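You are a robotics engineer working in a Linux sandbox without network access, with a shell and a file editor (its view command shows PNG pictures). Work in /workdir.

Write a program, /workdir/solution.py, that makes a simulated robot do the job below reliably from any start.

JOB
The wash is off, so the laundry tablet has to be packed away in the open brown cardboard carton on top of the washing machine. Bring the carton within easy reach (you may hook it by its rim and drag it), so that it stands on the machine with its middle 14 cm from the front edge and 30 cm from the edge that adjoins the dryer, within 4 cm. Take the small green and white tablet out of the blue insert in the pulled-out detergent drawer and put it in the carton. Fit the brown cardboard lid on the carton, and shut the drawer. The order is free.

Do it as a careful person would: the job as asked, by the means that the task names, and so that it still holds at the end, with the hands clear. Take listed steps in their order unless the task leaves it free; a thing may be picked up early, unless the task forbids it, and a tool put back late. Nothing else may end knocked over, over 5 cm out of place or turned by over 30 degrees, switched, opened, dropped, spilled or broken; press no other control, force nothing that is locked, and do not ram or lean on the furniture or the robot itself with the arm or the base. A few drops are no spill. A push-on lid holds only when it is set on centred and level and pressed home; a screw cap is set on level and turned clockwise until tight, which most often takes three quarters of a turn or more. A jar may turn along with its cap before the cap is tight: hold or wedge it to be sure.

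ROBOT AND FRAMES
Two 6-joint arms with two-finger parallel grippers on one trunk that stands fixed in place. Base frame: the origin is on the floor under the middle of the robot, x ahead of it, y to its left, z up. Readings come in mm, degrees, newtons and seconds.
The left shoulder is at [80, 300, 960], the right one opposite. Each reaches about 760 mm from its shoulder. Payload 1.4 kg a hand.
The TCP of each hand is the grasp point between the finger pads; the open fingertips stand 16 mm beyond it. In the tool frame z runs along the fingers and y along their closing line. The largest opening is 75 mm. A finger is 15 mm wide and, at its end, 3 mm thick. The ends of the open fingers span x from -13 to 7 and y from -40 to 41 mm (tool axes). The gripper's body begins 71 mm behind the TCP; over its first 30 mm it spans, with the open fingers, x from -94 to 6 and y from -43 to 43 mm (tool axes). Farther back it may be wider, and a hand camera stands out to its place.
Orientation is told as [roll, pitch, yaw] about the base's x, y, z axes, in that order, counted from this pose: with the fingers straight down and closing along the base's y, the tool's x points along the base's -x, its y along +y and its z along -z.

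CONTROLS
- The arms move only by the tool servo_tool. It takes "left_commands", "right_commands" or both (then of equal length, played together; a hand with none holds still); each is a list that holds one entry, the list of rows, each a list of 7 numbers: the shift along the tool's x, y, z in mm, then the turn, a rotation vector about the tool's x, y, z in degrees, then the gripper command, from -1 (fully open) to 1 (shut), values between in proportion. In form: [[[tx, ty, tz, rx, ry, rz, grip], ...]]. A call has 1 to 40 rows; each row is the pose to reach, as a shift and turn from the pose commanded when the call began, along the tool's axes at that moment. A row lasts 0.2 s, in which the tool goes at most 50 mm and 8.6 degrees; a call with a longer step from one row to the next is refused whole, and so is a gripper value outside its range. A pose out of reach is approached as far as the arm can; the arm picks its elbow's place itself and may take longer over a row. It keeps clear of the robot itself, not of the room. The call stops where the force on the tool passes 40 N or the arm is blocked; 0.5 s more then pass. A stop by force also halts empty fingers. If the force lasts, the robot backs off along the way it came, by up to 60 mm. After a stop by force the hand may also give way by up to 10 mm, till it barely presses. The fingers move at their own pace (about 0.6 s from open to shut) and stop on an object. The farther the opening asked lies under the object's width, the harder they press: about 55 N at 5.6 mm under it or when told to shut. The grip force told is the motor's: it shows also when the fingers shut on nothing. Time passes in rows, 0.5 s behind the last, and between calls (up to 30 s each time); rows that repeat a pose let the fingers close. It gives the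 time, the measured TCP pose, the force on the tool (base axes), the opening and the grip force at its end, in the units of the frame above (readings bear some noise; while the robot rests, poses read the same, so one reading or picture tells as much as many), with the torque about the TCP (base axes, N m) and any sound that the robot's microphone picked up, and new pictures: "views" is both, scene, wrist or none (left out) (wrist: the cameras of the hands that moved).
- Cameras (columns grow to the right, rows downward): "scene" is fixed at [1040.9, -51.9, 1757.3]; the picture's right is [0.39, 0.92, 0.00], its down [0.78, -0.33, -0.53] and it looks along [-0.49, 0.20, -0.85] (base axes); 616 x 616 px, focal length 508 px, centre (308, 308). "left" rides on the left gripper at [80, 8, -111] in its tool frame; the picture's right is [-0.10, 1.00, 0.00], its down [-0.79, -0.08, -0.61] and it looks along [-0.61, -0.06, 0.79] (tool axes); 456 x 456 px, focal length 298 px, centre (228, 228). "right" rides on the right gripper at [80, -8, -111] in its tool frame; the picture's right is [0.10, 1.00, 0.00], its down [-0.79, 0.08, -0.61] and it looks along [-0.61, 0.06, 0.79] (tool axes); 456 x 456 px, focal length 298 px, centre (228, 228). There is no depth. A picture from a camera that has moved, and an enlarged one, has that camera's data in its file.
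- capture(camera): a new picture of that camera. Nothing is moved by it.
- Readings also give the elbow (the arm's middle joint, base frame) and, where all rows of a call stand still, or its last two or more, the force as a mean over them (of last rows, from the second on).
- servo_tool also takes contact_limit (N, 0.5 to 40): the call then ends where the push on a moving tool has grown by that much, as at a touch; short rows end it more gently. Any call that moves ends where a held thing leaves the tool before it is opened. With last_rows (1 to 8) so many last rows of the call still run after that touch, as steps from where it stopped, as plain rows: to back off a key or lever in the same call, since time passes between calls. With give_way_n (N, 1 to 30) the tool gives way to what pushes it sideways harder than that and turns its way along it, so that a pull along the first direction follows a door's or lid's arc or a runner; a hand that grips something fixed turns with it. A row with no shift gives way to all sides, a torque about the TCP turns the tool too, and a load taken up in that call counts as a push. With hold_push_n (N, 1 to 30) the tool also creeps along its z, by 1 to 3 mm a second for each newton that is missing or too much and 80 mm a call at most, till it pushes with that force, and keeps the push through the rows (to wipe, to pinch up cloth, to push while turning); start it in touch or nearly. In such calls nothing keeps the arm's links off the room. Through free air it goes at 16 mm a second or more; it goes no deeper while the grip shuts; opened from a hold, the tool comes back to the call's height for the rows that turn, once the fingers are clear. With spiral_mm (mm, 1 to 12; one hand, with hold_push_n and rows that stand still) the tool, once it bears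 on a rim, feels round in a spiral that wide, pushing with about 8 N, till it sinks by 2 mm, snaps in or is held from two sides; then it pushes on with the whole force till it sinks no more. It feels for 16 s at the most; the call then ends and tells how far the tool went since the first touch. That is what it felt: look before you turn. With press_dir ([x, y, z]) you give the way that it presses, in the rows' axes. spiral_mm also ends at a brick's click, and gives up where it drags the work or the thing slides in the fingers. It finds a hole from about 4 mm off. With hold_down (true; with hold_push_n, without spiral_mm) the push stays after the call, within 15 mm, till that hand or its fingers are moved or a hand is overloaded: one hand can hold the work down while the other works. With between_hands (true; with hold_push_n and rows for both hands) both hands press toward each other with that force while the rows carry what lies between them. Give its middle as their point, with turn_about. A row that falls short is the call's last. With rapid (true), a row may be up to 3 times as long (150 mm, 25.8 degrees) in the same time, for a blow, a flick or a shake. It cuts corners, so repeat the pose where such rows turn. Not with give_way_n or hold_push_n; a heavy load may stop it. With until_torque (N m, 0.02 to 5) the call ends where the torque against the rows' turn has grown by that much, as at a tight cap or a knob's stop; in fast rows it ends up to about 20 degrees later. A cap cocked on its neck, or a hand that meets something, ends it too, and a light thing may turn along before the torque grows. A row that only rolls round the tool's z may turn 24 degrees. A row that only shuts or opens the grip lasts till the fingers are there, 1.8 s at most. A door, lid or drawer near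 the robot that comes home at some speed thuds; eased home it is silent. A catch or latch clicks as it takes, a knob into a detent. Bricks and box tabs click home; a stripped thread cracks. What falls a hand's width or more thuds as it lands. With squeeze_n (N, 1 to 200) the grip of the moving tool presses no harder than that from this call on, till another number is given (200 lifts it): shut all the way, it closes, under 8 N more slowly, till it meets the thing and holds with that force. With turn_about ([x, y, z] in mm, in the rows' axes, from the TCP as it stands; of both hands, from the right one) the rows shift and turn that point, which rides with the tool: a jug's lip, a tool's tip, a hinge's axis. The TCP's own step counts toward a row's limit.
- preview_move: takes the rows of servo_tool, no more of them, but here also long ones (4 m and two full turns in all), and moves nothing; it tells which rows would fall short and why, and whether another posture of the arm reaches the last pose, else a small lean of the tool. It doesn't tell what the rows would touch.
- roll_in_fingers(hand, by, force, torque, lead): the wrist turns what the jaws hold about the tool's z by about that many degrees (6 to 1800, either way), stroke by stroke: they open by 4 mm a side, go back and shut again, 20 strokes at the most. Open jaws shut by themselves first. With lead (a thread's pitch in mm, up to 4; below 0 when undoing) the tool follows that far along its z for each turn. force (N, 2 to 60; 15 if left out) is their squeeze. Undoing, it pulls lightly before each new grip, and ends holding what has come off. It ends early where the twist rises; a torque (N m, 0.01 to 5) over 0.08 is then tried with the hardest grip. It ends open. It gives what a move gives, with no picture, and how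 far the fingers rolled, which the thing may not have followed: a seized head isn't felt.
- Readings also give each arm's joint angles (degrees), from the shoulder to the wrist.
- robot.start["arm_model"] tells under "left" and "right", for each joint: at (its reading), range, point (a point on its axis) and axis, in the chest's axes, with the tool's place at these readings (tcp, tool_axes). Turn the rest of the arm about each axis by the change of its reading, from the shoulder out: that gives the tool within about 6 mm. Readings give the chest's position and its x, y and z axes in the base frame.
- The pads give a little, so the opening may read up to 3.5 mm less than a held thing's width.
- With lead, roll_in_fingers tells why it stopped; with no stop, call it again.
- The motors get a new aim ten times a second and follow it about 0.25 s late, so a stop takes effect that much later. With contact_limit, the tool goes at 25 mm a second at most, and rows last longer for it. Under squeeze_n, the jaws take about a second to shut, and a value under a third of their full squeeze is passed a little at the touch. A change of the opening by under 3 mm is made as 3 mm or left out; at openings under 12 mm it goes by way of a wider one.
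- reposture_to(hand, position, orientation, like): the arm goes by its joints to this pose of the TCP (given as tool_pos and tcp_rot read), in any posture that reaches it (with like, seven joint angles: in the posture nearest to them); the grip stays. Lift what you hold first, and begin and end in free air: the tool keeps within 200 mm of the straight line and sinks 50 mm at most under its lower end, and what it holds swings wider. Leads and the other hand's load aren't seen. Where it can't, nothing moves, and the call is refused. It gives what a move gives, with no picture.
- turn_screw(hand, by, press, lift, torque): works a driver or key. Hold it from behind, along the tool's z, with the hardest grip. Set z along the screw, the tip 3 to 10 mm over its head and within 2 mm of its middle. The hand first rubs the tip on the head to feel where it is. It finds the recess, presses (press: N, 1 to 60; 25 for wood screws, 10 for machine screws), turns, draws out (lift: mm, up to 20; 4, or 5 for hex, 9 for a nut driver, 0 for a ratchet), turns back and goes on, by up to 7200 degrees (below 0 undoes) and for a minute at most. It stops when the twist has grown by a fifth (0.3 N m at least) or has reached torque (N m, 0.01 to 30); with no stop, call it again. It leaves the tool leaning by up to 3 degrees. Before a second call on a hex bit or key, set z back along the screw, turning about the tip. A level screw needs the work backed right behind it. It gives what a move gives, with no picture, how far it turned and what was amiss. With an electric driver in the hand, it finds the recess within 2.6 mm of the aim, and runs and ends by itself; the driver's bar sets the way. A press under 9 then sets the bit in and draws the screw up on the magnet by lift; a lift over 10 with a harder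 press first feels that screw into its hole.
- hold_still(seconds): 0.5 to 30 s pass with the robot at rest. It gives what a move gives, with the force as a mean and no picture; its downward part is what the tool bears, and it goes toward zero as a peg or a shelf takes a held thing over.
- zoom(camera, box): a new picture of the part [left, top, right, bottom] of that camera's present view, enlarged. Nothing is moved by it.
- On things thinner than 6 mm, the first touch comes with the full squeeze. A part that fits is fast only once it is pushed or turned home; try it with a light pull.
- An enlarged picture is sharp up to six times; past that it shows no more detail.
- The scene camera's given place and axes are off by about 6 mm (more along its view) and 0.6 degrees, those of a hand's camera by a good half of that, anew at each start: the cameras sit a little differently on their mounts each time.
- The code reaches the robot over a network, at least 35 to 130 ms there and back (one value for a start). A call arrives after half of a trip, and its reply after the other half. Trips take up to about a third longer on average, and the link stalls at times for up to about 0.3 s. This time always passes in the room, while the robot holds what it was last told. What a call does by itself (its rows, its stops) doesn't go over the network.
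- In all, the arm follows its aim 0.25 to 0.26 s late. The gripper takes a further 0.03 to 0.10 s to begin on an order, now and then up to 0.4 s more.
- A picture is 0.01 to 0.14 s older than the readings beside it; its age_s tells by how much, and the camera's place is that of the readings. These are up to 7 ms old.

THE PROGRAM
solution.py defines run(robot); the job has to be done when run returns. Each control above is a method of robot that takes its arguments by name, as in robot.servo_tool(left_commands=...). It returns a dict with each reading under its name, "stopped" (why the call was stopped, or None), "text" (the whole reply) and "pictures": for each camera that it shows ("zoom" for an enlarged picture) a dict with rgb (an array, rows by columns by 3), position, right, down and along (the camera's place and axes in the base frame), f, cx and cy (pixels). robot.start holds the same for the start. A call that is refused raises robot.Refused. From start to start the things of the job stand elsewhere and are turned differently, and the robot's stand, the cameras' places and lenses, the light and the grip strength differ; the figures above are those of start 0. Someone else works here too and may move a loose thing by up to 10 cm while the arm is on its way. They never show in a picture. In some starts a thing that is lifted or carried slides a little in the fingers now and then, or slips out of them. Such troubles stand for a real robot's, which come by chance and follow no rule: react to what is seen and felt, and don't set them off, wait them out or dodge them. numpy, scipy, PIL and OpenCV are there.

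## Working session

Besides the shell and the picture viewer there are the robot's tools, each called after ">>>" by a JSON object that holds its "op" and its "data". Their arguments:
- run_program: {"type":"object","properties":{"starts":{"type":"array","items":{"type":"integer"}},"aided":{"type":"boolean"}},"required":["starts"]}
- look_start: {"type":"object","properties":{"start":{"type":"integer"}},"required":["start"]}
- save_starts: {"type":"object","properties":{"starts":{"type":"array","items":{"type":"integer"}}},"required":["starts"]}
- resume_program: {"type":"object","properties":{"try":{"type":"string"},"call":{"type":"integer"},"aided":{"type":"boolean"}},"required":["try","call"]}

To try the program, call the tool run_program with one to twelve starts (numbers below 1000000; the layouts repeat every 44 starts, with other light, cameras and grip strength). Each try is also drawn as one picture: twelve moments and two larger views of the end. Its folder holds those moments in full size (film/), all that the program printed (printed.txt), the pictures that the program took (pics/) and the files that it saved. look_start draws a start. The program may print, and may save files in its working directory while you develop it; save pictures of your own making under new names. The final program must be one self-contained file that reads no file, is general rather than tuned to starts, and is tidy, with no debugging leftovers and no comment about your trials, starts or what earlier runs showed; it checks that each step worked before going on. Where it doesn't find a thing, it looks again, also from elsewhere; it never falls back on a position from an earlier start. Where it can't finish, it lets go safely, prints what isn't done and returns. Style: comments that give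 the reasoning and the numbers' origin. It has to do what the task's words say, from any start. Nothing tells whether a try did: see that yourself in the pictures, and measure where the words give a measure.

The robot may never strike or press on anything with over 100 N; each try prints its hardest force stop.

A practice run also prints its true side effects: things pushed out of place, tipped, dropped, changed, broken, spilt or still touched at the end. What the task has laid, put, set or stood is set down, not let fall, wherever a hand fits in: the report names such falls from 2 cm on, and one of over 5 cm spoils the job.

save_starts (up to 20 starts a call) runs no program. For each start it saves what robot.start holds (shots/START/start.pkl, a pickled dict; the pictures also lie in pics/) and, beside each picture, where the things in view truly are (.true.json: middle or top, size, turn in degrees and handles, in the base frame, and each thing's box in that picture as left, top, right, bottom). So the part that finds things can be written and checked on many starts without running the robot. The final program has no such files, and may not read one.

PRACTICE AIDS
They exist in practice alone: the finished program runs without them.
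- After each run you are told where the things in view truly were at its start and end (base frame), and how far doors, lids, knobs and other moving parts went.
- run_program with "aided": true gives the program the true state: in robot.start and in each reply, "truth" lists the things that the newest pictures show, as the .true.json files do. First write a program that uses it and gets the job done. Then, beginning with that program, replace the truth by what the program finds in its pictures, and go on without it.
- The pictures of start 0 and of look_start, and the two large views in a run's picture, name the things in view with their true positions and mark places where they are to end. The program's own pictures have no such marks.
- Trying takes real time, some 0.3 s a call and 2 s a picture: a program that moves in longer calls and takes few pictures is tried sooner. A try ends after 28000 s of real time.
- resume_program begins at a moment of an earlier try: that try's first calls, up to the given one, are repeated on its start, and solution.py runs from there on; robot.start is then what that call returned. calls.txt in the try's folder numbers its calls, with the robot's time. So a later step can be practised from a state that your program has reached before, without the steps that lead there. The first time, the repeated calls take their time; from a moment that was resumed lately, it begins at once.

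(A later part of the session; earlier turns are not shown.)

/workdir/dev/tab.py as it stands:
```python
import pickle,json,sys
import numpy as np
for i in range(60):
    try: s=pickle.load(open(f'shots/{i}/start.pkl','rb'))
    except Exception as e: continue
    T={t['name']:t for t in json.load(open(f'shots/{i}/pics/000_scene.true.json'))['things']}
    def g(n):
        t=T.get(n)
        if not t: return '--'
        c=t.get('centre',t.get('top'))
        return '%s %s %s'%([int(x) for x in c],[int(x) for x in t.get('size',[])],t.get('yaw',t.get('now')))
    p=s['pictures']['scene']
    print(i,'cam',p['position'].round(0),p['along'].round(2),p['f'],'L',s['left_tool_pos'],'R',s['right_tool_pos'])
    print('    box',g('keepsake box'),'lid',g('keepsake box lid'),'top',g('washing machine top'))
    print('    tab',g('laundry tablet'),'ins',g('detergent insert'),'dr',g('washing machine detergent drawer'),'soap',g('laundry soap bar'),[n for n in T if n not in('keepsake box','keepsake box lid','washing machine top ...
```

```bash
cd /workdir && cat dev/build.py dev/fake.py dev/exp.py dev/viz.py; cat solution.py; ls runs shots | head -100; python3 dev/tab.py 2>/dev/null | cut -c1-220
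```

```text
import glob,sys
parts=[open(f).read().strip('\n') for f in sorted(glob.glob('/workdir/src/*.py'))]
code='\n\n\n'.join(parts)+'\n'
open('/workdir/dev/sol.py','w').write(code)
from sol import *
import viz, kin, copy
class Fake:
    "replays a saved start; zooms are cut from the wide picture"
    class Refused(Exception): pass
    def __init__(s,i): s.start,s.T=viz.load(i)
    def capture(s,camera): return {'pictures':s.start['pictures']}
    def zoom(s,camera,box):
        p=dict(s.start['pictures'][camera]); k=616/(box[2]-box[0])
        p['rgb']=cv2.resize(p['rgb'][box[1]:box[3],box[0]:box[2]],(616,616),interpolation=cv2.INTER_CUBIC)
        p['f']*=k; p['cx']=(p['cx']-box[0])*k; p['cy']=(p['cy']-box[1])*k
        return {'pictures':{'zoom':p}}
def e(p,t): return (np.append(p[:2,3]-t['centre'][:2],wrapped(yaw_of(p)-t['yaw'],180)) if p is not None else np.full(3,99.))
if __name__=='__main__':
    import sys
    for i in range(int(sys.argv[1]),60,2):
        r=Fake(i); l=Link(r); arms={h:Arm(l,h) for h in HANDS}; sc=Scene(l,arms); T=r.T
        assert sc.locate(); sc.sight_things(sc.overview)
        tab=sc.sight_tablet(sc.close_view(sc.machine[:3,3]+[0,0,760],100))
        so=T.get('laundry soap bar')
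        print(i,*np.concatenate([e(sc.machine@turn('z',90),T['laundry tablet']),e(sc.carton,T['keepsake box']),e(sc.lid,T['keepsake box lid']),e(tab,T['laundry tablet'])]).round(1),'#',None if sc.soap is None else (sc.local(sc.soap[0][:3,3]).round()[:2],sc.soap[1].round()[:2]), e(sc.soap[0],so).round() if so and sc.soap else '')
import pickle, numpy as np
from kin import *
class X:
    def __init__(s,robot):
        s.r=robot; s.st=robot.start; s.log=[('start',{},robot.start)]; s.g={h:1-2*robot.start[h+'_finger_gap']/75 for h in('left','right')}; s.T={}
        for h in s.g: s.g[h]=1 if robot.start[h+'_grip_force']>3 else float(np.clip(s.g[h],-1,1))
        s.note(robot.start); s.cmd={h:s.pose(h) for h in s.g}
    def note(s,r):
        for t in r.get('truth',[]): s.T[t['name']]=t
    def call(s,name,**k):
        r=getattr(s.r,name)(**k); s.log.append((name,k,r)); s.note(r)
        if 'left_tool_pos' in r: s.st=r
        return r
    def pose(s,h): return np.array(s.st[h+'_tool_pos']),rpy2R(s.st[h+'_tcp_rot'])
    def send(s,h,poses,views='none',tag='',**k):
        p0,R0=s.cmd[h]
        rows=[[float(x) for x in(*(R0.T@(p-p0)),*np.degrees(Rot.from_matrix(R0.T@R).as_rotvec()),s.g[h])] for p,R in poses]
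        r=s.call('servo_tool',**{h+'_commands':[rows]},views=views,**k)
        p1,R1=s.pose(h); p,R=poses[-1]; s.cmd[h]=(p1,R1) if r['stopped'] else (p,R)
        extra=[l for l in r['text'].split('\n') if not l.startswith(('left_','right_','chest','time_s')) and 'joints allow' not in l]
        print(len(s.log)-1,tag,h[0],np.round(p1,1),'err',(p1-p).round(1),np.degrees(Rot.from_matrix(R1@R.T).as_rotvec()).round(1),r['stopped'] or '','F',r[h+'_wrist_force'],'gap',r[h+'_finger_gap'],r[h+'_grip_force'],extra or '')
        return r
    def line(s,h,p,R=None,step=30,turn=6,**k):
        p0,R0=s.cmd[h]; R=R0 if R is None else R; p=np.array(p,float); w=Rot.from_matrix(R0.T@R).as_rotvec()
        n=min(40,int(max(np.linalg.norm(p-p0)/step,np.degrees(np.linalg.norm(w))/turn))+1)
        return s.send(h,[(p0+(p-p0)*t,R0@Rot.from_rotvec(w*t).as_matrix()) for t in np.arange(1,n+1)/n],**k)
    def joint(s,h,p,R,**k):
        m,q1=margin(h,np.array(p,float),R); q0=ik(h,*s.cmd[h])[0]
        if m<0: print('UNREACHABLE',p,q1.round())
        for n in range(1,41):
            P=[fk(h,q0+(q1-q0)*t) for t in np.arange(n+1)/n]
            if all(np.linalg.norm(a[0]-b[0])<38 and Rot.from_matrix(a[1].T@b[1]).magnitude()<np.radians(7) for a,b in zip(P,P[1:])): break
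        return s.send(h,P[1:],**k)
    def settle(s,h,p,R,n=2,tol=2,**k):
        for i in range(n):
            p1,R1=s.pose(h); c,C=s.cmd[h]
            if np.linalg.norm(p1-p)<tol: break
            s.line(h,c+p-p1,R@R1.T@C,tag='settle',**k)
    def grip(s,h,gap,**k):
        s.g[h]=1-2*gap/75; return s.send(h,[s.cmd[h]],tag='grip',**k)
    def zoom(s,P,half=170):
        c=s.log[0][2]['pictures']['scene'] if 'scene' in s.log[0][2]['pictures'] else s.cam
        d=np.array(P)-c['position']; z=d@c['along']; u=c['cx']+c['f']*(d@c['right'])/z; v=c['cy']+c['f']*(d@c['down'])/z; w=c['f']*half/z
        u=np.clip(u,w,616-w); v=np.clip(v,w,616-w)
        return s.call('zoom',camera='scene',box=[int(u-w),int(v-w),int(u-w)+int(2*w),int(v-w)+int(2*w)])
    def show(s,*names):
        for n in names:
            t=s.T[n]; print('   ',n,t['centre'],t.get('yaw'),'tilt',t.get('tilt'),t.get('foot_top_z'))
    def save(s): pickle.dump(s.log,open('log.pkl','wb'))
LID,BOX,TAB='keepsake box lid','keepsake box','laundry tablet'
import numpy as np, cv2, pickle
from kin import *
def proj(c,P):
    d=np.asarray(P,float)-c['position']; z=d@c['along']
    return np.stack([c['cx']+c['f']*(d@c['right'])/z,c['cy']+c['f']*(d@c['down'])/z],-1),z
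def box_edges(cen,size,yaw):
    s=np.array(size)/2; R=rz(yaw); E=[]
    for ax in range(3):
        for a in(-1,1):
            for b in(-1,1):
                v=np.zeros(3); v[(ax+1)%3]=a; v[(ax+2)%3]=b; u=np.zeros(3); u[ax]=1
                E.append([cen+R@((v-u)*s),cen+R@((v+u)*s)])
    return E
def draw(im,c,E,col=(255,0,0),sc=1):
    for a,b in E:
        P=np.linspace(a,b,20); uv,z=proj(c,P); uv=uv[z>20]
        if len(uv)>1: cv2.polylines(im,[np.round((uv*sc-0.5)*16).clip(-1e6,1e6).astype(np.int32)],False,col,1,cv2.LINE_AA,4)
def truth_overlay(c,truth):
    im=c['rgb'].copy()
    for t in truth:
        if 'size' in t and 'centre' in t: draw(im,c,box_edges(np.array(t['centre']),t['size'],t['yaw']))
    return im
def grid(ims,out,n=3,sz=None):
    sz=sz or max(i.shape[0] for i in ims)
    ims=[cv2.resize(i,(sz,sz),interpolation=cv2.INTER_AREA if i.shape[0]>sz else cv2.INTER_CUBIC) for i in ims]
    while len(ims)%n: ims.append(ims[0]*0)
    cv2.imwrite(out,np.vstack([np.hstack(ims[k:k+n]) for k in range(0,len(ims),n)])[...,::-1])
import json
def load(i):
    s=pickle.load(open(f'/workdir/shots/{i}/start.pkl','rb'))
    T={t['name']:t for t in json.load(open(f'/workdir/shots/{i}/pics/000_scene.true.json'))['things']}
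    return s,T
import sys
sys.path.insert(0,'/workdir/dev')
from exp import *
def run(robot):
    x=X(robot)
    try: main(x)
    finally: x.save()
def drag(x,h,goal,yaw,az0,press=12):
    t=x.T[LID]; c=np.array(t['centre']); dy=(yaw-t['yaw']+90)%180-90
    R=tool_R(0,78,0); R=rz(az0)@R
    top=np.array([c[0],c[1],875])-16*R[:,2]
    x.joint(h,top+[0,0,35],R); x.line(h,top+[0,0,8],R,step=10); x.line(h,top+[0,0,-press],R,step=5,tag='press',views='scene'); x.show(LID)
    n=int(max(np.hypot(*(goal-c[:2]))/12,abs(dy)/3))+1; P=[]
    for k in range(1,n+1):
        Q=rz(dy*k/n)@R; P.append((np.array([*(c[:2]+(goal-c[:2])*k/n),875-press])-16*Q[:,2],Q))
    for part in np.array_split(np.arange(n),3):
        x.send(h,[P[k] for k in part],views='scene',tag='drag'); x.show(LID); print('      want',(P[part[-1]][0]+16*P[part[-1]][1][:,2]).round(),t['yaw']+dy*(part[-1]+1)/n)
    x.line(h,x.cmd[h][0]+[0,0,50],step=10,views='scene'); x.show(LID)
def main(x):
    h='left'
    x.line(h,x.pose(h)[0]+[0,0,45]); x.grip(h,60)
    drag(x,h,np.array([440,200.]),-90,10)
    drag(x,h,np.array([440,135.]),-90,-20)
    x.joint(h,[450,200,1000],tool_R(0,60,0))
    t=x.T[BOX]; c=np.array(t['centre']); B=rz(t['yaw'])
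    g=c+B@[-95,35,0]; g[2]=932; R=tool_R(t['yaw']-90,45,0); x.grip(h,60)
    x.joint(h,g+[-20,0,70],R); x.line(h,g,R,step=10); x.settle(h,g,R); x.zoom(g)
    x.grip(h,0,squeeze_n=15,views='both'); x.show(BOX)
    goal=np.array([633,230,898.]); dy=-20; p0,R0=x.cmd[h]; P=[]
    for k in np.arange(1,16)/15:
        Q=rz(dy*k); P.append((c+(goal-c)*k+Q@(p0-c),Q@R0))
    x.send(h,P,views='scene',tag='carton'); x.show(BOX)
    x.grip(h,60,views='scene'); x.show(BOX)
    x.line(h,x.cmd[h][0]+[-20,0,70],step=15,views='scene'); x.show(BOX)
    x.joint(h,[330,430,1020],tool_R(20,50,0))
    h='right'
    t=x.T[LID]; c=np.array(t['centre']); L=rz(t['yaw'])
    k,d=min([(L@[a*100,b*70,0],L@[a,b,0]/2**.5) for a in(-1,1) for b in(-1,1)],key=lambda e:e[1]@[0.7,0.7,0])
    az=np.degrees(np.arctan2(-d[1],-d[0])); R=tool_R(az,10,90); print(az,R.round(2))
    p=c+k-d*10; p[2]=862
    x.joint(h,p+d*70+[0,0,60],R); x.line(h,p+d*50,R); x.settle(h,p+d*50,R,views='wrist'); x.line(h,x.cmd[h][0]-d*50,step=10); x.settle(h,p,R); x.zoom(p,120); x.call('capture',camera=h)
    x.grip(h,0,squeeze_n=20,views='both'); x.show(LID); x.zoom(p,120)
    x.line(h,x.cmd[h][0]+[0,0,60],step=10,views='both'); x.show(LID); x.zoom(c+[0,0,50])
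    x.line(h,x.cmd[h][0]+[0,0,90],step=15,views='both'); x.show(LID); x.zoom(c+[0,0,150])
runs:
002_start1
005_start0
006_start1
007_start1

shots:
0
1
10
11
12
13
14
15
16
17
18
19
2
20
21
22
23
24
25
26
27
28
29
3
30
31
32
33
34
35
36
37
38
39
4
40
41
42
43
44
45
46
47
48
49
5
50
51
52
53
54
55
56
57
58
59
6
7
8
9
0 cam [1041.  -52. 1757.] [-0.49  0.2  -0.85] 507.7 L [495.6, 297.3, 884.2] R [397.2, -299.5, 884.2]
    box [744, 394, 898] [192, 132, 96] -14.0 lid [388, 355, 862] [200, 140, 25] -89.0 top [590, 260, 850] [360, 520] -90.0
    tab [404, -58, 754] [40, 28, 18] -90.0 ins [404, -58, 766] [110, 110, 50] 0.0 dr [404, -83, 763] [] 170.0 soap [810, 206, 864] [80, 52, 28] -90.0 []
1 cam [ 490. -450. 1746.] [ 0.04  0.63 -0.78] 675.3 L [305.6, 301.0, 884.2] R [397.0, -299.8, 884.1]
    box [743, 327, 898] [192, 132, 96] 96.0 lid [467, 380, 862] [200, 140, 25] -34.0 top [640, 310, 850] [360, 520] -90.0
    tab [454, -8, 754] [40, 28, 18] -90.0 ins [454, -8, 766] [110, 110, 50] 0.0 dr [454, -33, 763] [] 170.0 soap -- []
2 cam [1274. -254. 1601.] [-0.66  0.29 -0.69] 660.9 L [396.6, 300.3, 885.3] R [395.9, -302.9, 884.1]
    box [775, 249, 898] [192, 132, 96] 143.0 lid [519, 307, 862] [200, 140, 25] 105.0 top [740, 210, 850] [360, 520] -90.0
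    tab [554, -108, 754] [40, 28, 18] -90.0 ins [554, -108, 766] [110, 110, 50] 0.0 dr [554, -133, 763] [] 170.0 soap -- []
3 cam [ 888. -564. 1503.] [-0.45  0.72 -0.53] 670.2 L [307.7, 298.0, 885.3] R [398.0, -299.0, 884.2]
    box [672, 358, 898] [192, 132, 96] 8.0 lid [392, 199, 862] [200, 140, 25] 73.0 top [590, 260, 850] [360, 520] -90.0
    tab [404, -58, 754] [40, 28, 18] -90.0 ins [404, -58, 766] [110, 110, 50] 0.0 dr [404, -83, 763] [] 170.0 soap -- []
4 cam [1350.  144. 2046.] [-0.54  0.02 -0.84] 846.2 L [397.8, 300.1, 884.7] R [396.5, -300.1, 883.9]
    box [715, 324, 898] [192, 132, 96] -65.0 lid [496, 405, 862] [200, 140, 25] -97.0 top [690, 260, 850] [360, 520] -90.0
    tab [504, -58, 754] [40, 28, 18] -90.0 ins [504, -58, 766] [110, 110, 50] 0.0 dr [504, -83, 763] [] 170.0 soap -- []
5 cam [ 502.  390. 1833.] [ 0.12 -0.55 -0.83] 544.9 L [398.1, 301.1, 886.2] R [240.7, -605.3, 885.5]
    box [740, -496, 898] [192, 132, 96] -141.0 lid [874, -246, 862] [200, 140, 25] 175.0 top [686, -318, 850] [360, 520] 135.0
    tab [593, 38, 754] [40, 28, 18] 135.0 ins [593, 38, 766] [110, 110, 50] -135.0 dr [575, 56, 763] [] 170.0 soap [493, -436, 864] [80, 52, 28] 135.0 ['tumble dryer programme dial', 'tumble dryer cord', 'tumble dryer do
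6 cam [ 863. -579. 1497.] [-0.4   0.75 -0.53] 603.6 L [376.0, 407.0, 888.7] R [396.9, -299.6, 884.1]
    box [732, 395, 898] [192, 132, 96] -19.0 lid [411, 251, 862] [200, 140, 25] 13.0 top [590, 260, 850] [360, 520] -90.0
    tab [404, -58, 754] [40, 28, 18] -90.0 ins [404, -58, 766] [110, 110, 50] 0.0 dr [404, -83, 763] [] 170.0 soap -- []
7 cam [1160.  244. 1750.] [-0.56 -0.01 -0.83] 782.3 L [397.9, 298.5, 885.6] R [397.8, -300.5, 884.2]
    box [746, 403, 898] [192, 132, 96] 6.0 lid [440, 443, 862] [200, 140, 25] 61.0 top [640, 310, 850] [360, 520] -90.0
    tab [454, -8, 754] [40, 28, 18] -90.0 ins [454, -8, 766] [110, 110, 50] 0.0 dr [454, -33, 763] [] 170.0 soap [818, 210, 864] [80, 52, 28] -90.0 []
8 cam [1228. -277. 1504.] [-0.7   0.45 -0.55] 703.3 L [306.1, 302.4, 884.2] R [399.3, -301.4, 884.1]
    box [609, 443, 898] [192, 132, 96] -94.0 lid [424, 397, 862] [200, 140, 25] -78.0 top [640, 310, 850] [360, 520] -90.0
    tab [454, -8, 754] [40, 28, 18] -90.0 ins [454, -8, 766] [110, 110, 50] 0.0 dr [454, -33, 763] [] 170.0 soap -- []
9 cam [1168. -337. 1606.] [-0.57  0.52 -0.64] 776.0 L [307.0, 300.6, 884.7] R [397.6, -299.7, 884.2]
    box [769, 377, 898] [192, 132, 96] -8.0 lid [476, 352, 862] [200, 140, 25] 175.0 top --
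    tab [504, 42, 754] [40, 28, 18] -90.0 ins [504, 42, 766] [110, 110, 50] 0.0 dr [504, 17, 763] [] 170.0 soap -- []
10 cam [1176. -334. 1562.] [-0.64  0.46 -0.61] 790.0 L [306.2, 302.3, 884.4] R [397.6, -303.3, 884.2]
    box [689, 288, 898] [192, 132, 96] 56.0 lid [429, 412, 862] [200, 140, 25] 74.0 top [640, 310, 850] [360, 520] -90.0
    tab [454, -8, 754] [40, 28, 18] -90.0 ins [454, -8, 766] [110, 110, 50] 0.0 dr [454, -33, 763] [] 170.0 soap -- []
11 cam [1236.  328. 1589.] [-0.7  -0.09 -0.71] 706.1 L [397.3, 303.1, 897.9] R [398.0, -302.8, 884.3]
    box [702, 428, 898] [192, 132, 96] 163.0 lid [463, 410, 862] [200, 140, 25] -167.0 top [640, 310, 850] [360, 520] -90.0
    tab [454, -8, 754] [40, 28, 18] -90.0 ins [454, -8, 766] [110, 110, 50] 0.0 dr [454, -33, 763] [] 170.0 soap [805, 210, 864] [80, 52, 28] -90.0 []
12 cam [ 864. -574. 1456.] [-0.43  0.75 -0.51] 633.8 L [484.1, 200.0, 884.4] R [396.6, -300.9, 883.9]
    box [640, 379, 898] [192, 132, 96] -146.0 lid [384, 288, 862] [200, 140, 25] 104.0 top [590, 260, 850] [360, 520] -90.0
    tab [404, -58, 754] [40, 28, 18] -90.0 ins [404, -58, 766] [110, 110, 50] 0.0 dr [404, -83, 763] [] 170.0 soap [810, 134, 864] [80, 52, 28] -90.0 ['washing machine door']
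13 cam [1186. -100. 1637.] [-0.61  0.18 -0.77] 644.5 L [397.7, 297.8, 885.6] R [398.5, -297.4, 884.3]
    box [758, 208, 898] [192, 132, 96] 20.0 lid [509, 178, 862] [200, 140, 25] 46.0 top [690, 210, 850] [360, 520] -90.0
    tab [504, -108, 754] [40, 28, 18] -90.0 ins [504, -108, 766] [110, 110, 50] 0.0 dr [504, -133, 763] [] 170.0 soap -- []
14 cam [1091.  385. 1568.] [-0.5  -0.63 -0.6 ] 660.6 L [395.9, 298.6, 886.5] R [305.9, -299.8, 884.0]
    box [615, -346, 898] [192, 132, 96] -158.0 lid [741, -141, 862] [200, 140, 25] 161.0 top [686, -318, 850] [360, 520] 135.0
    tab [593, 38, 754] [40, 28, 18] 135.0 ins [593, 38, 766] [110, 110, 50] -135.0 dr [575, 56, 763] [] 170.0 soap [400, -343, 864] [80, 52, 28] 135.0 []
15 cam [ -67. -543. 1849.] [ 0.43  0.28 -0.86] 679.5 L [398.8, 298.8, 885.1] R [243.3, -600.2, 885.9]
    box [588, -461, 898] [192, 132, 96] 132.0 lid [718, -112, 862] [200, 140, 25] 103.0 top [686, -318, 850] [360, 520] 135.0
    tab [593, 38, 754] [40, 28, 18] 135.0 ins [593, 38, 766] [110, 110, 50] -135.0 dr [575, 56, 763] [] 170.0 soap [403, -346, 864] [80, 52, 28] 135.0 ['tumble dryer programme dial', 'tumble dryer cord', 'tumble dryer do
16 cam [ 956. -449. 1635.] [-0.42  0.58 -0.69] 606.9 L [397.0, 300.9, 884.8] R [396.0, -300.3, 884.3]
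    box [783, 331, 898] [192, 132, 96] -178.0 lid [467, 133, 862] [200, 140, 25] -136.0 top [640, 210, 850] [360, 520] -90.0
< truncated lines 269-270 >
...301.9, 885.1] R [397.4, -301.2, 883.6]
    box [714, 377, 898] [192, 132, 96] 9.0 lid [494, 332, 862] [200, 140, 25] 96.0 top [640, 210, 850] [360, 520] -90.0
    tab [454, -108, 754] [40, 28, 18] -90.0 ins [454, -108, 766] [110, 110, 50] 0.0 dr [454, -133, 763] [] 170.0 soap -- []
18 cam [1272.  120. 1665.] [-0.69  0.21 -0.69] 779.6 L [191.2, 628.0, 889.6] R [398.3, -299.2, 884.2]
    box [660, 563, 898] [192, 132, 96] 127.0 lid [384, 515, 862] [200, 140, 25] 84.0 top [590, 460, 850] [360, 520] -90.0
    tab [404, 142, 754] [40, 28, 18] -90.0 ins -- dr [404, 117, 763] [] 170.0 soap -- []
19 cam [1327.  424. 1572.] [-0.78 -0.03 -0.63] 802.3 L [189.8, 625.2, 892.5] R [397.2, -297.5, 884.2]
    box [669, 567, 898] [192, 132, 96] 147.0 lid [375, 565, 862] [200, 140, 25] -73.0 top [590, 460, 850] [360, 520] -90.0
    tab [404, 142, 754] [40, 28, 18] -90.0 ins -- dr [404, 117, 763] [] 170.0 soap -- []
20 cam [1264. -136. 1500.] [-0.73  0.37 -0.57] 779.8 L [305.6, 297.8, 885.2] R [398.2, -300.5, 884.7]
    box [741, 379, 898] [192, 132, 96] 8.0 lid [453, 229, 862] [200, 140, 25] 100.0 top --
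    tab [404, 42, 754] [40, 28, 18] -90.0 ins [404, 42, 766] [110, 110, 50] 0.0 dr [404, 17, 763] [] 170.0 soap -- []
21 cam [1158.  405. 1834.] [-0.66  0.13 -0.74] 706.1 L [397.6, 302.6, 885.0] R [396.9, -302.3, 884.2]
    box [389, 895, 898] [192, 132, 96] 133.0 lid [281, 613, 862] [200, 140, 25] -15.0 top [375, 672, 850] [360, 520] -45.0
    tab [468, 315, 754] [40, 28, 18] -45.0 ins [468, 315, 766] [110, 110, 50] 45.0 dr [486, 297, 763] [] 170.0 soap -- ['washing machine door']
22 cam [1353.  257. 1546.] [-0.8   0.11 -0.59] 773.7 L [191.0, 627.2, 890.0] R [395.6, -298.7, 883.9]
    box [627, 595, 898] [192, 132, 96] 35.0 lid [381, 530, 862] [200, 140, 25] -86.0 top [590, 460, 850] [360, 520] -90.0
    tab [404, 142, 754] [40, 28, 18] -90.0 ins -- dr [404, 117, 763] [] 170.0 soap -- []
23 cam [1302.  277. 1538.] [-0.78  0.05 -0.63] 722.6 L [399.4, 300.5, 885.4] R [397.6, -297.6, 884.0]
    box [712, 526, 898] [192, 132, 96] -88.0 lid [387, 458, 862] [200, 140, 25] -135.0 top [590, 360, 850] [360, 520] -90.0
    tab [404, 42, 754] [40, 28, 18] -90.0 ins [404, 42, 766] [110, 110, 50] 0.0 dr [404, 17, 763] [] 170.0 soap [810, 310, 864] [80, 52, 28] -90.0 []
24 cam [1289. -255. 1448.] [-0.78  0.36 -0.51] 570.5 L [307.1, 300.8, 885.6] R [398.9, -299.7, 884.3]
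    box [717, 380, 898] [192, 132, 96] 148.0 lid [410, 389, 862] [200, 140, 25] -90.0 top [640, 310, 850] [360, 520] -90.0
    tab [454, -8, 754] [40, 28, 18] -90.0 ins [454, -8, 766] [110, 110, 50] 0.0 dr [454, -33, 763] [] 170.0 soap -- []
25 cam [1264.  -97. 1556.] [-0.71  0.31 -0.63] 694.8 L [305.3, 302.2, 884.3] R [396.2, -301.3, 884.1]
    box [690, 427, 898] [192, 132, 96] 37.0 lid [440, 264, 862] [200, 140, 25] -166.0 top [640, 310, 850] [360, 520] -90.0
    tab [454, -8, 754] [40, 28, 18] -90.0 ins [454, -8, 766] [110, 110, 50] 0.0 dr [454, -33, 763] [] 170.0 soap -- []
26 cam [1225.  315. 1714.] [-0.58 -0.14 -0.8 ] 731.9 L [398.2, 302.7, 885.2] R [397.2, -303.4, 884.1]
    box [755, 302, 898] [192, 132, 96] 177.0 lid [531, 361, 862] [200, 140, 25] 71.0 top [740, 210, 850] [360, 520] -90.0
    tab [554, -108, 754] [40, 28, 18] -90.0 ins [554, -108, 766] [110, 110, 50] 0.0 dr [554, -133, 763] [] 170.0 soap -- []
27 cam [1205.  536. 1752.] [-0.72 -0.04 -0.69] 815.9 L [87.7, 642.6, 891.8] R [397.1, -302.2, 884.0]
    box [317, 736, 898] [192, 132, 96] 117.0 lid [214, 539, 862] [200, 140, 25] -54.0 top [375, 672, 850] [360, 520] -45.0
    tab [468, 315, 754] [40, 28, 18] -45.0 ins -- dr [486, 297, 763] [] 170.0 soap -- []
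28 cam [1577.  238. 1684.] [-0.81 -0.05 -0.59] 846.2 L [305.9, 302.8, 885.0] R [396.4, -300.9, 884.1]
    box [734, 385, 898] [192, 132, 96] -18.0 lid [417, 351, 862] [200, 140, 25] -63.0 top [590, 260, 850] [360, 520] -90.0
    tab [404, -58, 754] [40, 28, 18] -90.0 ins [404, -58, 766] [110, 110, 50] 0.0 dr [404, -83, 763] [] 170.0 soap -- []
29 cam [1126.  237. 1856.] [-0.65  0.21 -0.73] 839.8 L [398.8, 300.1, 886.5] R [398.3, -301.4, 884.5]
    box [316, 824, 898] [192, 132, 96] -67.0 lid [183, 644, 862] [200, 140, 25] 148.0 top [375, 672, 850] [360, 520] -45.0
    tab [468, 315, 754] [40, 28, 18] -45.0 ins [468, 315, 766] [110, 110, 50] 45.0 dr [486, 297, 763] [] 170.0 soap -- ['washing machine door']
30 cam [1127.  410. 1607.] [-0.64 -0.23 -0.73] 770.9 L [298.1, 243.3, 885.6] R [398.9, -303.0, 884.7]
    box [748, 348, 898] [192, 132, 96] -136.0 lid [405, 319, 862] [200, 140, 25] 146.0 top [590, 260, 850] [360, 520] -90.0
    tab [404, -58, 754] [40, 28, 18] -90.0 ins [404, -58, 766] [110, 110, 50] 0.0 dr [404, -83, 763] [] 170.0 soap -- []
31 cam [1247.  270. 1584.] [-0.72 -0.07 -0.69] 679.3 L [305.5, 300.4, 884.8] R [397.3, -300.6, 884.3]
    box [671, 347, 898] [192, 132, 96] -3.0 lid [435, 365, 862] [200, 140, 25] -162.0 top [640, 310, 850] [360, 520] -90.0
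    tab [454, -8, 754] [40, 28, 18] -90.0 ins [454, -8, 766] [110, 110, 50] 0.0 dr [454, -33, 763] [] 170.0 soap -- []
32 cam [1096.  132. 1707.] [-0.55  0.03 -0.83] 650.2 L [398.0, 300.5, 885.7] R [397.2, -303.2, 884.5]
    box [681, 357, 898] [192, 132, 96] 37.0 lid [445, 108, 862] [200, 140, 25] 46.0 top [640, 210, 850] [360, 520] -90.0
    tab [454, -108, 754] [40, 28, 18] -90.0 ins [454, -108, 766] [110, 110, 50] 0.0 dr [454, -133, 763] [] 170.0 soap -- []
33 cam [1008.  347. 1709.] [-0.53 -0.13 -0.84] 724.3 L [306.5, 299.2, 885.4] R [397.6, -299.5, 884.5]
    box [676, 278, 898] [192, 132, 96] 102.0 lid [479, 400, 862] [200, 140, 25] -101.0 top --
    tab [404, -58, 754] [40, 28, 18] -90.0 ins [404, -58, 766] [110, 110, 50] 0.0 dr [404, -83, 763] [] 170.0 soap -- []
34 cam [1249.  222. 1596.] [-0.73  0.07 -0.69] 722.7 L [396.6, 302.6, 885.6] R [397.9, -300.1, 884.1]
    box [661, 484, 898] [192, 132, 96] 152.0 lid [376, 467, 862] [200, 140, 25] 175.0 top [590, 360, 850] [360, 520] -90.0
    tab [404, 42, 754] [40, 28, 18] -90.0 ins [404, 42, 766] [110, 110, 50] 0.0 dr [404, 17, 763] [] 170.0 soap [751, 260, 864] [80, 52, 28] -90.0 []
35 cam [1044.  323. 1739.] [-0.51 -0.15 -0.85] 739.8 L [305.1, 301.1, 884.8] R [397.2, -303.3, 884.2]
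    box [696, 227, 898] [192, 132, 96] 102.0 lid [455, 358, 862] [200, 140, 25] -24.0 top [640, 210, 850] [360, 520] -90.0
    tab [454, -108, 754] [40, 28, 18] -90.0 ins [454, -108, 766] [110, 110, 50] 0.0 dr [454, -133, 763] [] 170.0 soap -- []
36 cam [1193.  272. 1601.] [-0.68 -0.12 -0.73] 779.8 L [301.9, 300.2, 890.3] R [397.5, -299.3, 884.4]
    box [767, 321, 898] [192, 132, 96] -149.0 lid [430, 269, 862] [200, 140, 25] 47.0 top [590, 260, 850] [360, 520] -90.0
    tab [404, -58, 754] [40, 28, 18] -90.0 ins [404, -58, 766] [110, 110, 50] 0.0 dr [404, -83, 763] [] 170.0 soap -- []
37 cam [1054. -369. 1584.] [-0.56  0.49 -0.66] 643.3 L [398.6, 303.5, 885.2] R [397.2, -302.8, 884.0]
    box [642, 373, 898] [192, 132, 96] 90.0 lid [470, 73, 862] [200, 140, 25] 147.0 top [640, 210, 850] [360, 520] -90.0
    tab [454, -108, 754] [40, 28, 18] -90.0 ins [454, -108, 766] [110, 110, 50] 0.0 dr [454, -133, 763] [] 170.0 soap -- []
38 cam [1248. -294. 1435.] [-0.74  0.42 -0.53] 530.9 L [302.7, 299.9, 886.5] R [392.9, -300.6, 884.3]
    box [766, 364, 898] [192, 132, 96] 11.0 lid [460, 246, 862] [200, 140, 25] -6.0 top [640, 210, 850] [360, 520] -90.0
    tab [454, -108, 754] [40, 28, 18] -90.0 ins [454, -108, 766] [110, 110, 50] 0.0 dr [454, -133, 763] [] 170.0 soap -- []
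39 cam [1188. -311. 1510.] [-0.71  0.37 -0.6 ] 643.9 L [305.4, 302.1, 885.0] R [396.7, -302.7, 884.3]
    box [656, 290, 898] [192, 132, 96] -145.0 lid [443, 269, 862] [200, 140, 25] -96.0 top --
    tab [454, -58, 754] [40, 28, 18] -90.0 ins [454, -58, 766] [110, 110, 50] 0.0 dr [454, -83, 763] [] 170.0 soap -- []
40 cam [1363.   76. 1514.] [-0.78  0.1  -0.62] 681.3 L [395.8, 297.5, 886.0] R [399.4, -298.2, 884.3]
    box [758, 370, 898] [192, 132, 96] 42.0 lid [483, 342, 862] [200, 140, 25] -78.0 top [690, 260, 850] [360, 520] -90.0
    tab [504, -58, 754] [40, 28, 18] -90.0 ins [504, -58, 766] [110, 110, 50] 0.0 dr [504, -83, 763] [] 170.0 soap -- []
41 cam [1442.  189. 1905.] [-0.64 -0.04 -0.77] 846.2 L [397.2, 297.1, 885.8] R [398.2, -301.5, 884.7]
    box [734, 314, 898] [192, 132, 96] -97.0 lid [523, 265, 862] [200, 140, 25] -98.0 top [690, 210, 850] [360, 520] -90.0
    tab [504, -108, 754] [40, 28, 18] -90.0 ins [504, -108, 766] [110, 110, 50] 0.0 dr [504, -133, 763] [] 170.0 soap -- []
42 cam [1212. -104. 1624.] [-0.63  0.32 -0.71] 715.6 L [308.6, 302.7, 885.2] R [396.8, -303.3, 884.2]
    box [781, 365, 898] [192, 132, 96] 129.0 lid [467, 371, 862] [200, 140, 25] -38.0 top [640, 310, 850] [360, 520] -90.0
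    tab [454, -8, 754] [40, 28, 18] -90.0 ins [454, -8, 766] [110, 110, 50] 0.0 dr [454, -33, 763] [] 170.0 soap -- []
43 cam [1369.  153. 1480.] [-0.82  0.07 -0.57] 660.6 L [397.4, 298.7, 885.6] R [398.0, -301.1, 884.2]
    box [735, 449, 898] [192, 132, 96] 51.0 lid [442, 432, 862] [200, 140, 25] -22.0 top [640, 310, 850] [360, 520] -90.0
    tab [454, -8, 754] [40, 28, 18] -90.0 ins [454, -8, 766] [110, 110, 50] 0.0 dr [454, -33, 763] [] 170.0 soap -- []
44 cam [1293. -119. 1996.] [-0.56  0.18 -0.81] 761.5 L [496.2, 299.2, 884.9] R [397.3, -300.9, 884.1]
    box [744, 394, 898] [192, 132, 96] -14.0 lid [388, 355, 862] [200, 140, 25] -89.0 top [590, 260, 850] [360, 520] -90.0
    tab [404, -58, 754] [40, 28, 18] -90.0 ins [404, -58, 766] [110, 110, 50] 0.0 dr [404, -83, 763] [] 170.0 soap [810, 206, 864] [80, 52, 28] -90.0 []
45 cam [1077. -770. 1780.] [-0.43  0.67 -0.6 ] 846.2 L [305.9, 300.2, 884.7] R [396.7, -300.6, 884.3]
    box [743, 327, 898] [192, 132, 96] 96.0 lid [467, 380, 862] [200, 140, 25] -34.0 top [640, 310, 850] [360, 520] -90.0
    tab [454, -8, 754] [40, 28, 18] -90.0 ins [454, -8, 766] [110, 110, 50] 0.0 dr [454, -33, 763] [] 170.0 soap -- []
46 cam [1695. -152. 1687.] [-0.81  0.14 -0.58] 846.2 L [396.7, 299.0, 885.3] R [396.1, -299.7, 884.3]
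    box [775, 249, 898] [192, 132, 96] 143.0 lid [519, 307, 862] [200, 140, 25] 105.0 top --
    tab [554, -108, 754] [40, 28, 18] -90.0 ins [554, -108, 766] [110, 110, 50] 0.0 dr [554, -133, 763] [] 170.0 soap -- []
47 cam [1068. -243. 1625.] [-0.57  0.41 -0.71] 675.7 L [308.1, 297.8, 885.4] R [397.9, -298.7, 884.1]
    box [672, 358, 898] [192, 132, 96] 8.0 lid [392, 199, 862] [200, 140, 25] 73.0 top [590, 260, 850] [360, 520] -90.0
    tab [404, -58, 754] [40, 28, 18] -90.0 ins [404, -58, 766] [110, 110, 50] 0.0 dr [404, -83, 763] [] 170.0 soap -- []
48 cam [ 926. -556. 1571.] [-0.38  0.7  -0.6 ] 670.3 L [397.7, 297.8, 884.3] R [396.4, -301.3, 884.0]
    box [715, 324, 898] [192, 132, 96] -65.0 lid [496, 405, 862] [200, 140, 25] -97.0 top --
    tab [504, -58, 754] [40, 28, 18] -90.0 ins [504, -58, 766] [110, 110, 50] 0.0 dr [504, -83, 763] [] 170.0 soap -- []
49 cam [ 766.  606. 1523.] [-0.11 -0.82 -0.56] 642.0 L [397.9, 302.1, 886.0] R [240.8, -605.3, 885.7]
    box [740, -496, 898] [192, 132, 96] -141.0 lid [874, -246, 862] [200, 140, 25] 175.0 top [686, -318, 850] [360, 520] 135.0
    tab [593, 38, 754] [40, 28, 18] 135.0 ins [593, 38, 766] [110, 110, 50] -135.0 dr [575, 56, 763] [] 170.0 soap [493, -436, 864] [80, 52, 28] 135.0 ['tumble dryer programme dial', 'tumble dryer start key', 'tumble dry
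50 cam [ 953. -355. 1657.] [-0.45  0.53 -0.72] 589.9 L [376.2, 406.9, 888.7] R [396.6, -299.5, 884.1]
    box [732, 395, 898] [192, 132, 96] -19.0 lid [411, 251, 862] [200, 140, 25] 13.0 top [590, 260, 850] [360, 520] -90.0
    tab [404, -58, 754] [40, 28, 18] -90.0 ins [404, -58, 766] [110, 110, 50] 0.0 dr [404, -83, 763] [] 170.0 soap -- []
51 cam [1262.  323. 1634.] [-0.69 -0.07 -0.72] 775.2 L [397.9, 298.6, 885.5] R [397.8, -300.6, 884.1]
    box [746, 403, 898] [192, 132, 96] 6.0 lid [440, 443, 862] [200, 140, 25] 61.0 top [640, 310, 850] [360, 520] -90.0
    tab [454, -8, 754] [40, 28, 18] -90.0 ins [454, -8, 766] [110, 110, 50] 0.0 dr [454, -33, 763] [] 170.0 soap [818, 210, 864] [80, 52, 28] -90.0 []
52 cam [ 906. -529. 1564.] [-0.41  0.71 -0.57] 673.0 L [306.3, 299.3, 884.1] R [399.4, -301.3, 883.9]
    box [609, 443, 898] [192, 132, 96] -94.0 lid [424, 397, 862] [200, 140, 25] -78.0 top [640, 310, 850] [360, 520] -90.0
    tab [454, -8, 754] [40, 28, 18] -90.0 ins [454, -8, 766] [110, 110, 50] 0.0 dr [454, -33, 763] [] 170.0 soap -- []
53 cam [1058. -485. 1568.] [-0.48  0.67 -0.56] 743.2 L [306.4, 302.3, 884.6] R [397.6, -301.1, 884.1]
    box [769, 377, 898] [192, 132, 96] -8.0 lid [476, 352, 862] [200, 140, 25] 175.0 top --
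    tab [504, 42, 754] [40, 28, 18] -90.0 ins [504, 42, 766] [110, 110, 50] 0.0 dr [504, 17, 763] [] 170.0 soap -- []
54 cam [1105. -305. 1652.] [-0.57  0.43 -0.7 ] 789.4 L [306.1, 302.0, 884.5] R [397.8, -303.2, 884.2]
    box [689, 288, 898] [192, 132, 96] 56.0 lid [429, 412, 862] [200, 140, 25] 74.0 top [640, 310, 850] [360, 520] -90.0
    tab [454, -8, 754] [40, 28, 18] -90.0 ins [454, -8, 766] [110, 110, 50] 0.0 dr [454, -33, 763] [] 170.0 soap -- []
55 cam [1214.  151. 1651.] [-0.65  0.09 -0.75] 684.5 L [397.4, 298.5, 897.7] R [397.9, -301.0, 884.3]
    box [702, 428, 898] [192, 132, 96] 163.0 lid [463, 410, 862] [200, 140, 25] -167.0 top [640, 310, 850] [360, 520] -90.0
    tab [454, -8, 754] [40, 28, 18] -90.0 ins [454, -8, 766] [110, 110, 50] 0.0 dr [454, -33, 763] [] 170.0 soap [805, 210, 864] [80, 52, 28] -90.0 []
56 cam [1337.  354. 1881.] [-0.65 -0.12 -0.75] 846.2 L [483.4, 198.1, 884.2] R [396.6, -303.0, 884.1]
    box [640, 379, 898] [192, 132, 96] -146.0 lid [384, 288, 862] [200, 140, 25] 104.0 top [590, 260, 850] [360, 520] -90.0
    tab [404, -58, 754] [40, 28, 18] -90.0 ins [404, -58, 766] [110, 110, 50] 0.0 dr [404, -83, 763] [] 170.0 soap [810, 134, 864] [80, 52, 28] -90.0 ['washing machine door']
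57 cam [1265.  130. 1566.] [-0.7  -0.04 -0.71] 652.3 L [397.6, 301.6, 885.1] R [398.5, -297.6, 884.1]
    box [758, 208, 898] [192, 132, 96] 20.0 lid [509, 178, 862] [200, 140, 25] 46.0 top [690, 210, 850] [360, 520] -90.0
    tab [504, -108, 754] [40, 28, 18] -90.0 ins [504, -108, 766] [110, 110, 50] 0.0 dr [504, -133, 763] [] 170.0 soap -- []
58 cam [1014.  402. 1626.] [-0.41 -0.64 -0.65] 666.6 L [394.9, 303.3, 886.8] R [305.7, -299.7, 884.1]
    box [615, -346, 898] [192, 132, 96] -158.0 lid [741, -141, 862] [200, 140, 25] 161.0 top [686, -318, 850] [360, 520] 135.0
    tab [593, 38, 754] [40, 28, 18] 135.0 ins [593, 38, 766] [110, 110, 50] -135.0 dr [575, 56, 763] [] 170.0 soap [400, -343, 864] [80, 52, 28] 135.0 []
59 cam [-124. -739. 1706.] [ 0.5   0.44 -0.75] 756.4 L [399.0, 298.7, 885.1] R [243.3, -600.1, 886.1]
    box [588, -461, 898] [192, 132, 96] 132.0 lid [718, -112, 862] [200, 140, 25] 103.0 top [686, -318, 850] [360, 520] 135.0
    tab [593, 38, 754] [40, 28, 18] 135.0 ins [593, 38, 766] [110, 110, 50] -135.0 dr [575, 56, 763] [] 170.0 soap [403, -346, 864] [80, 52, 28] 135.0 ['tumble dryer programme dial', 'tumble dryer door']
```

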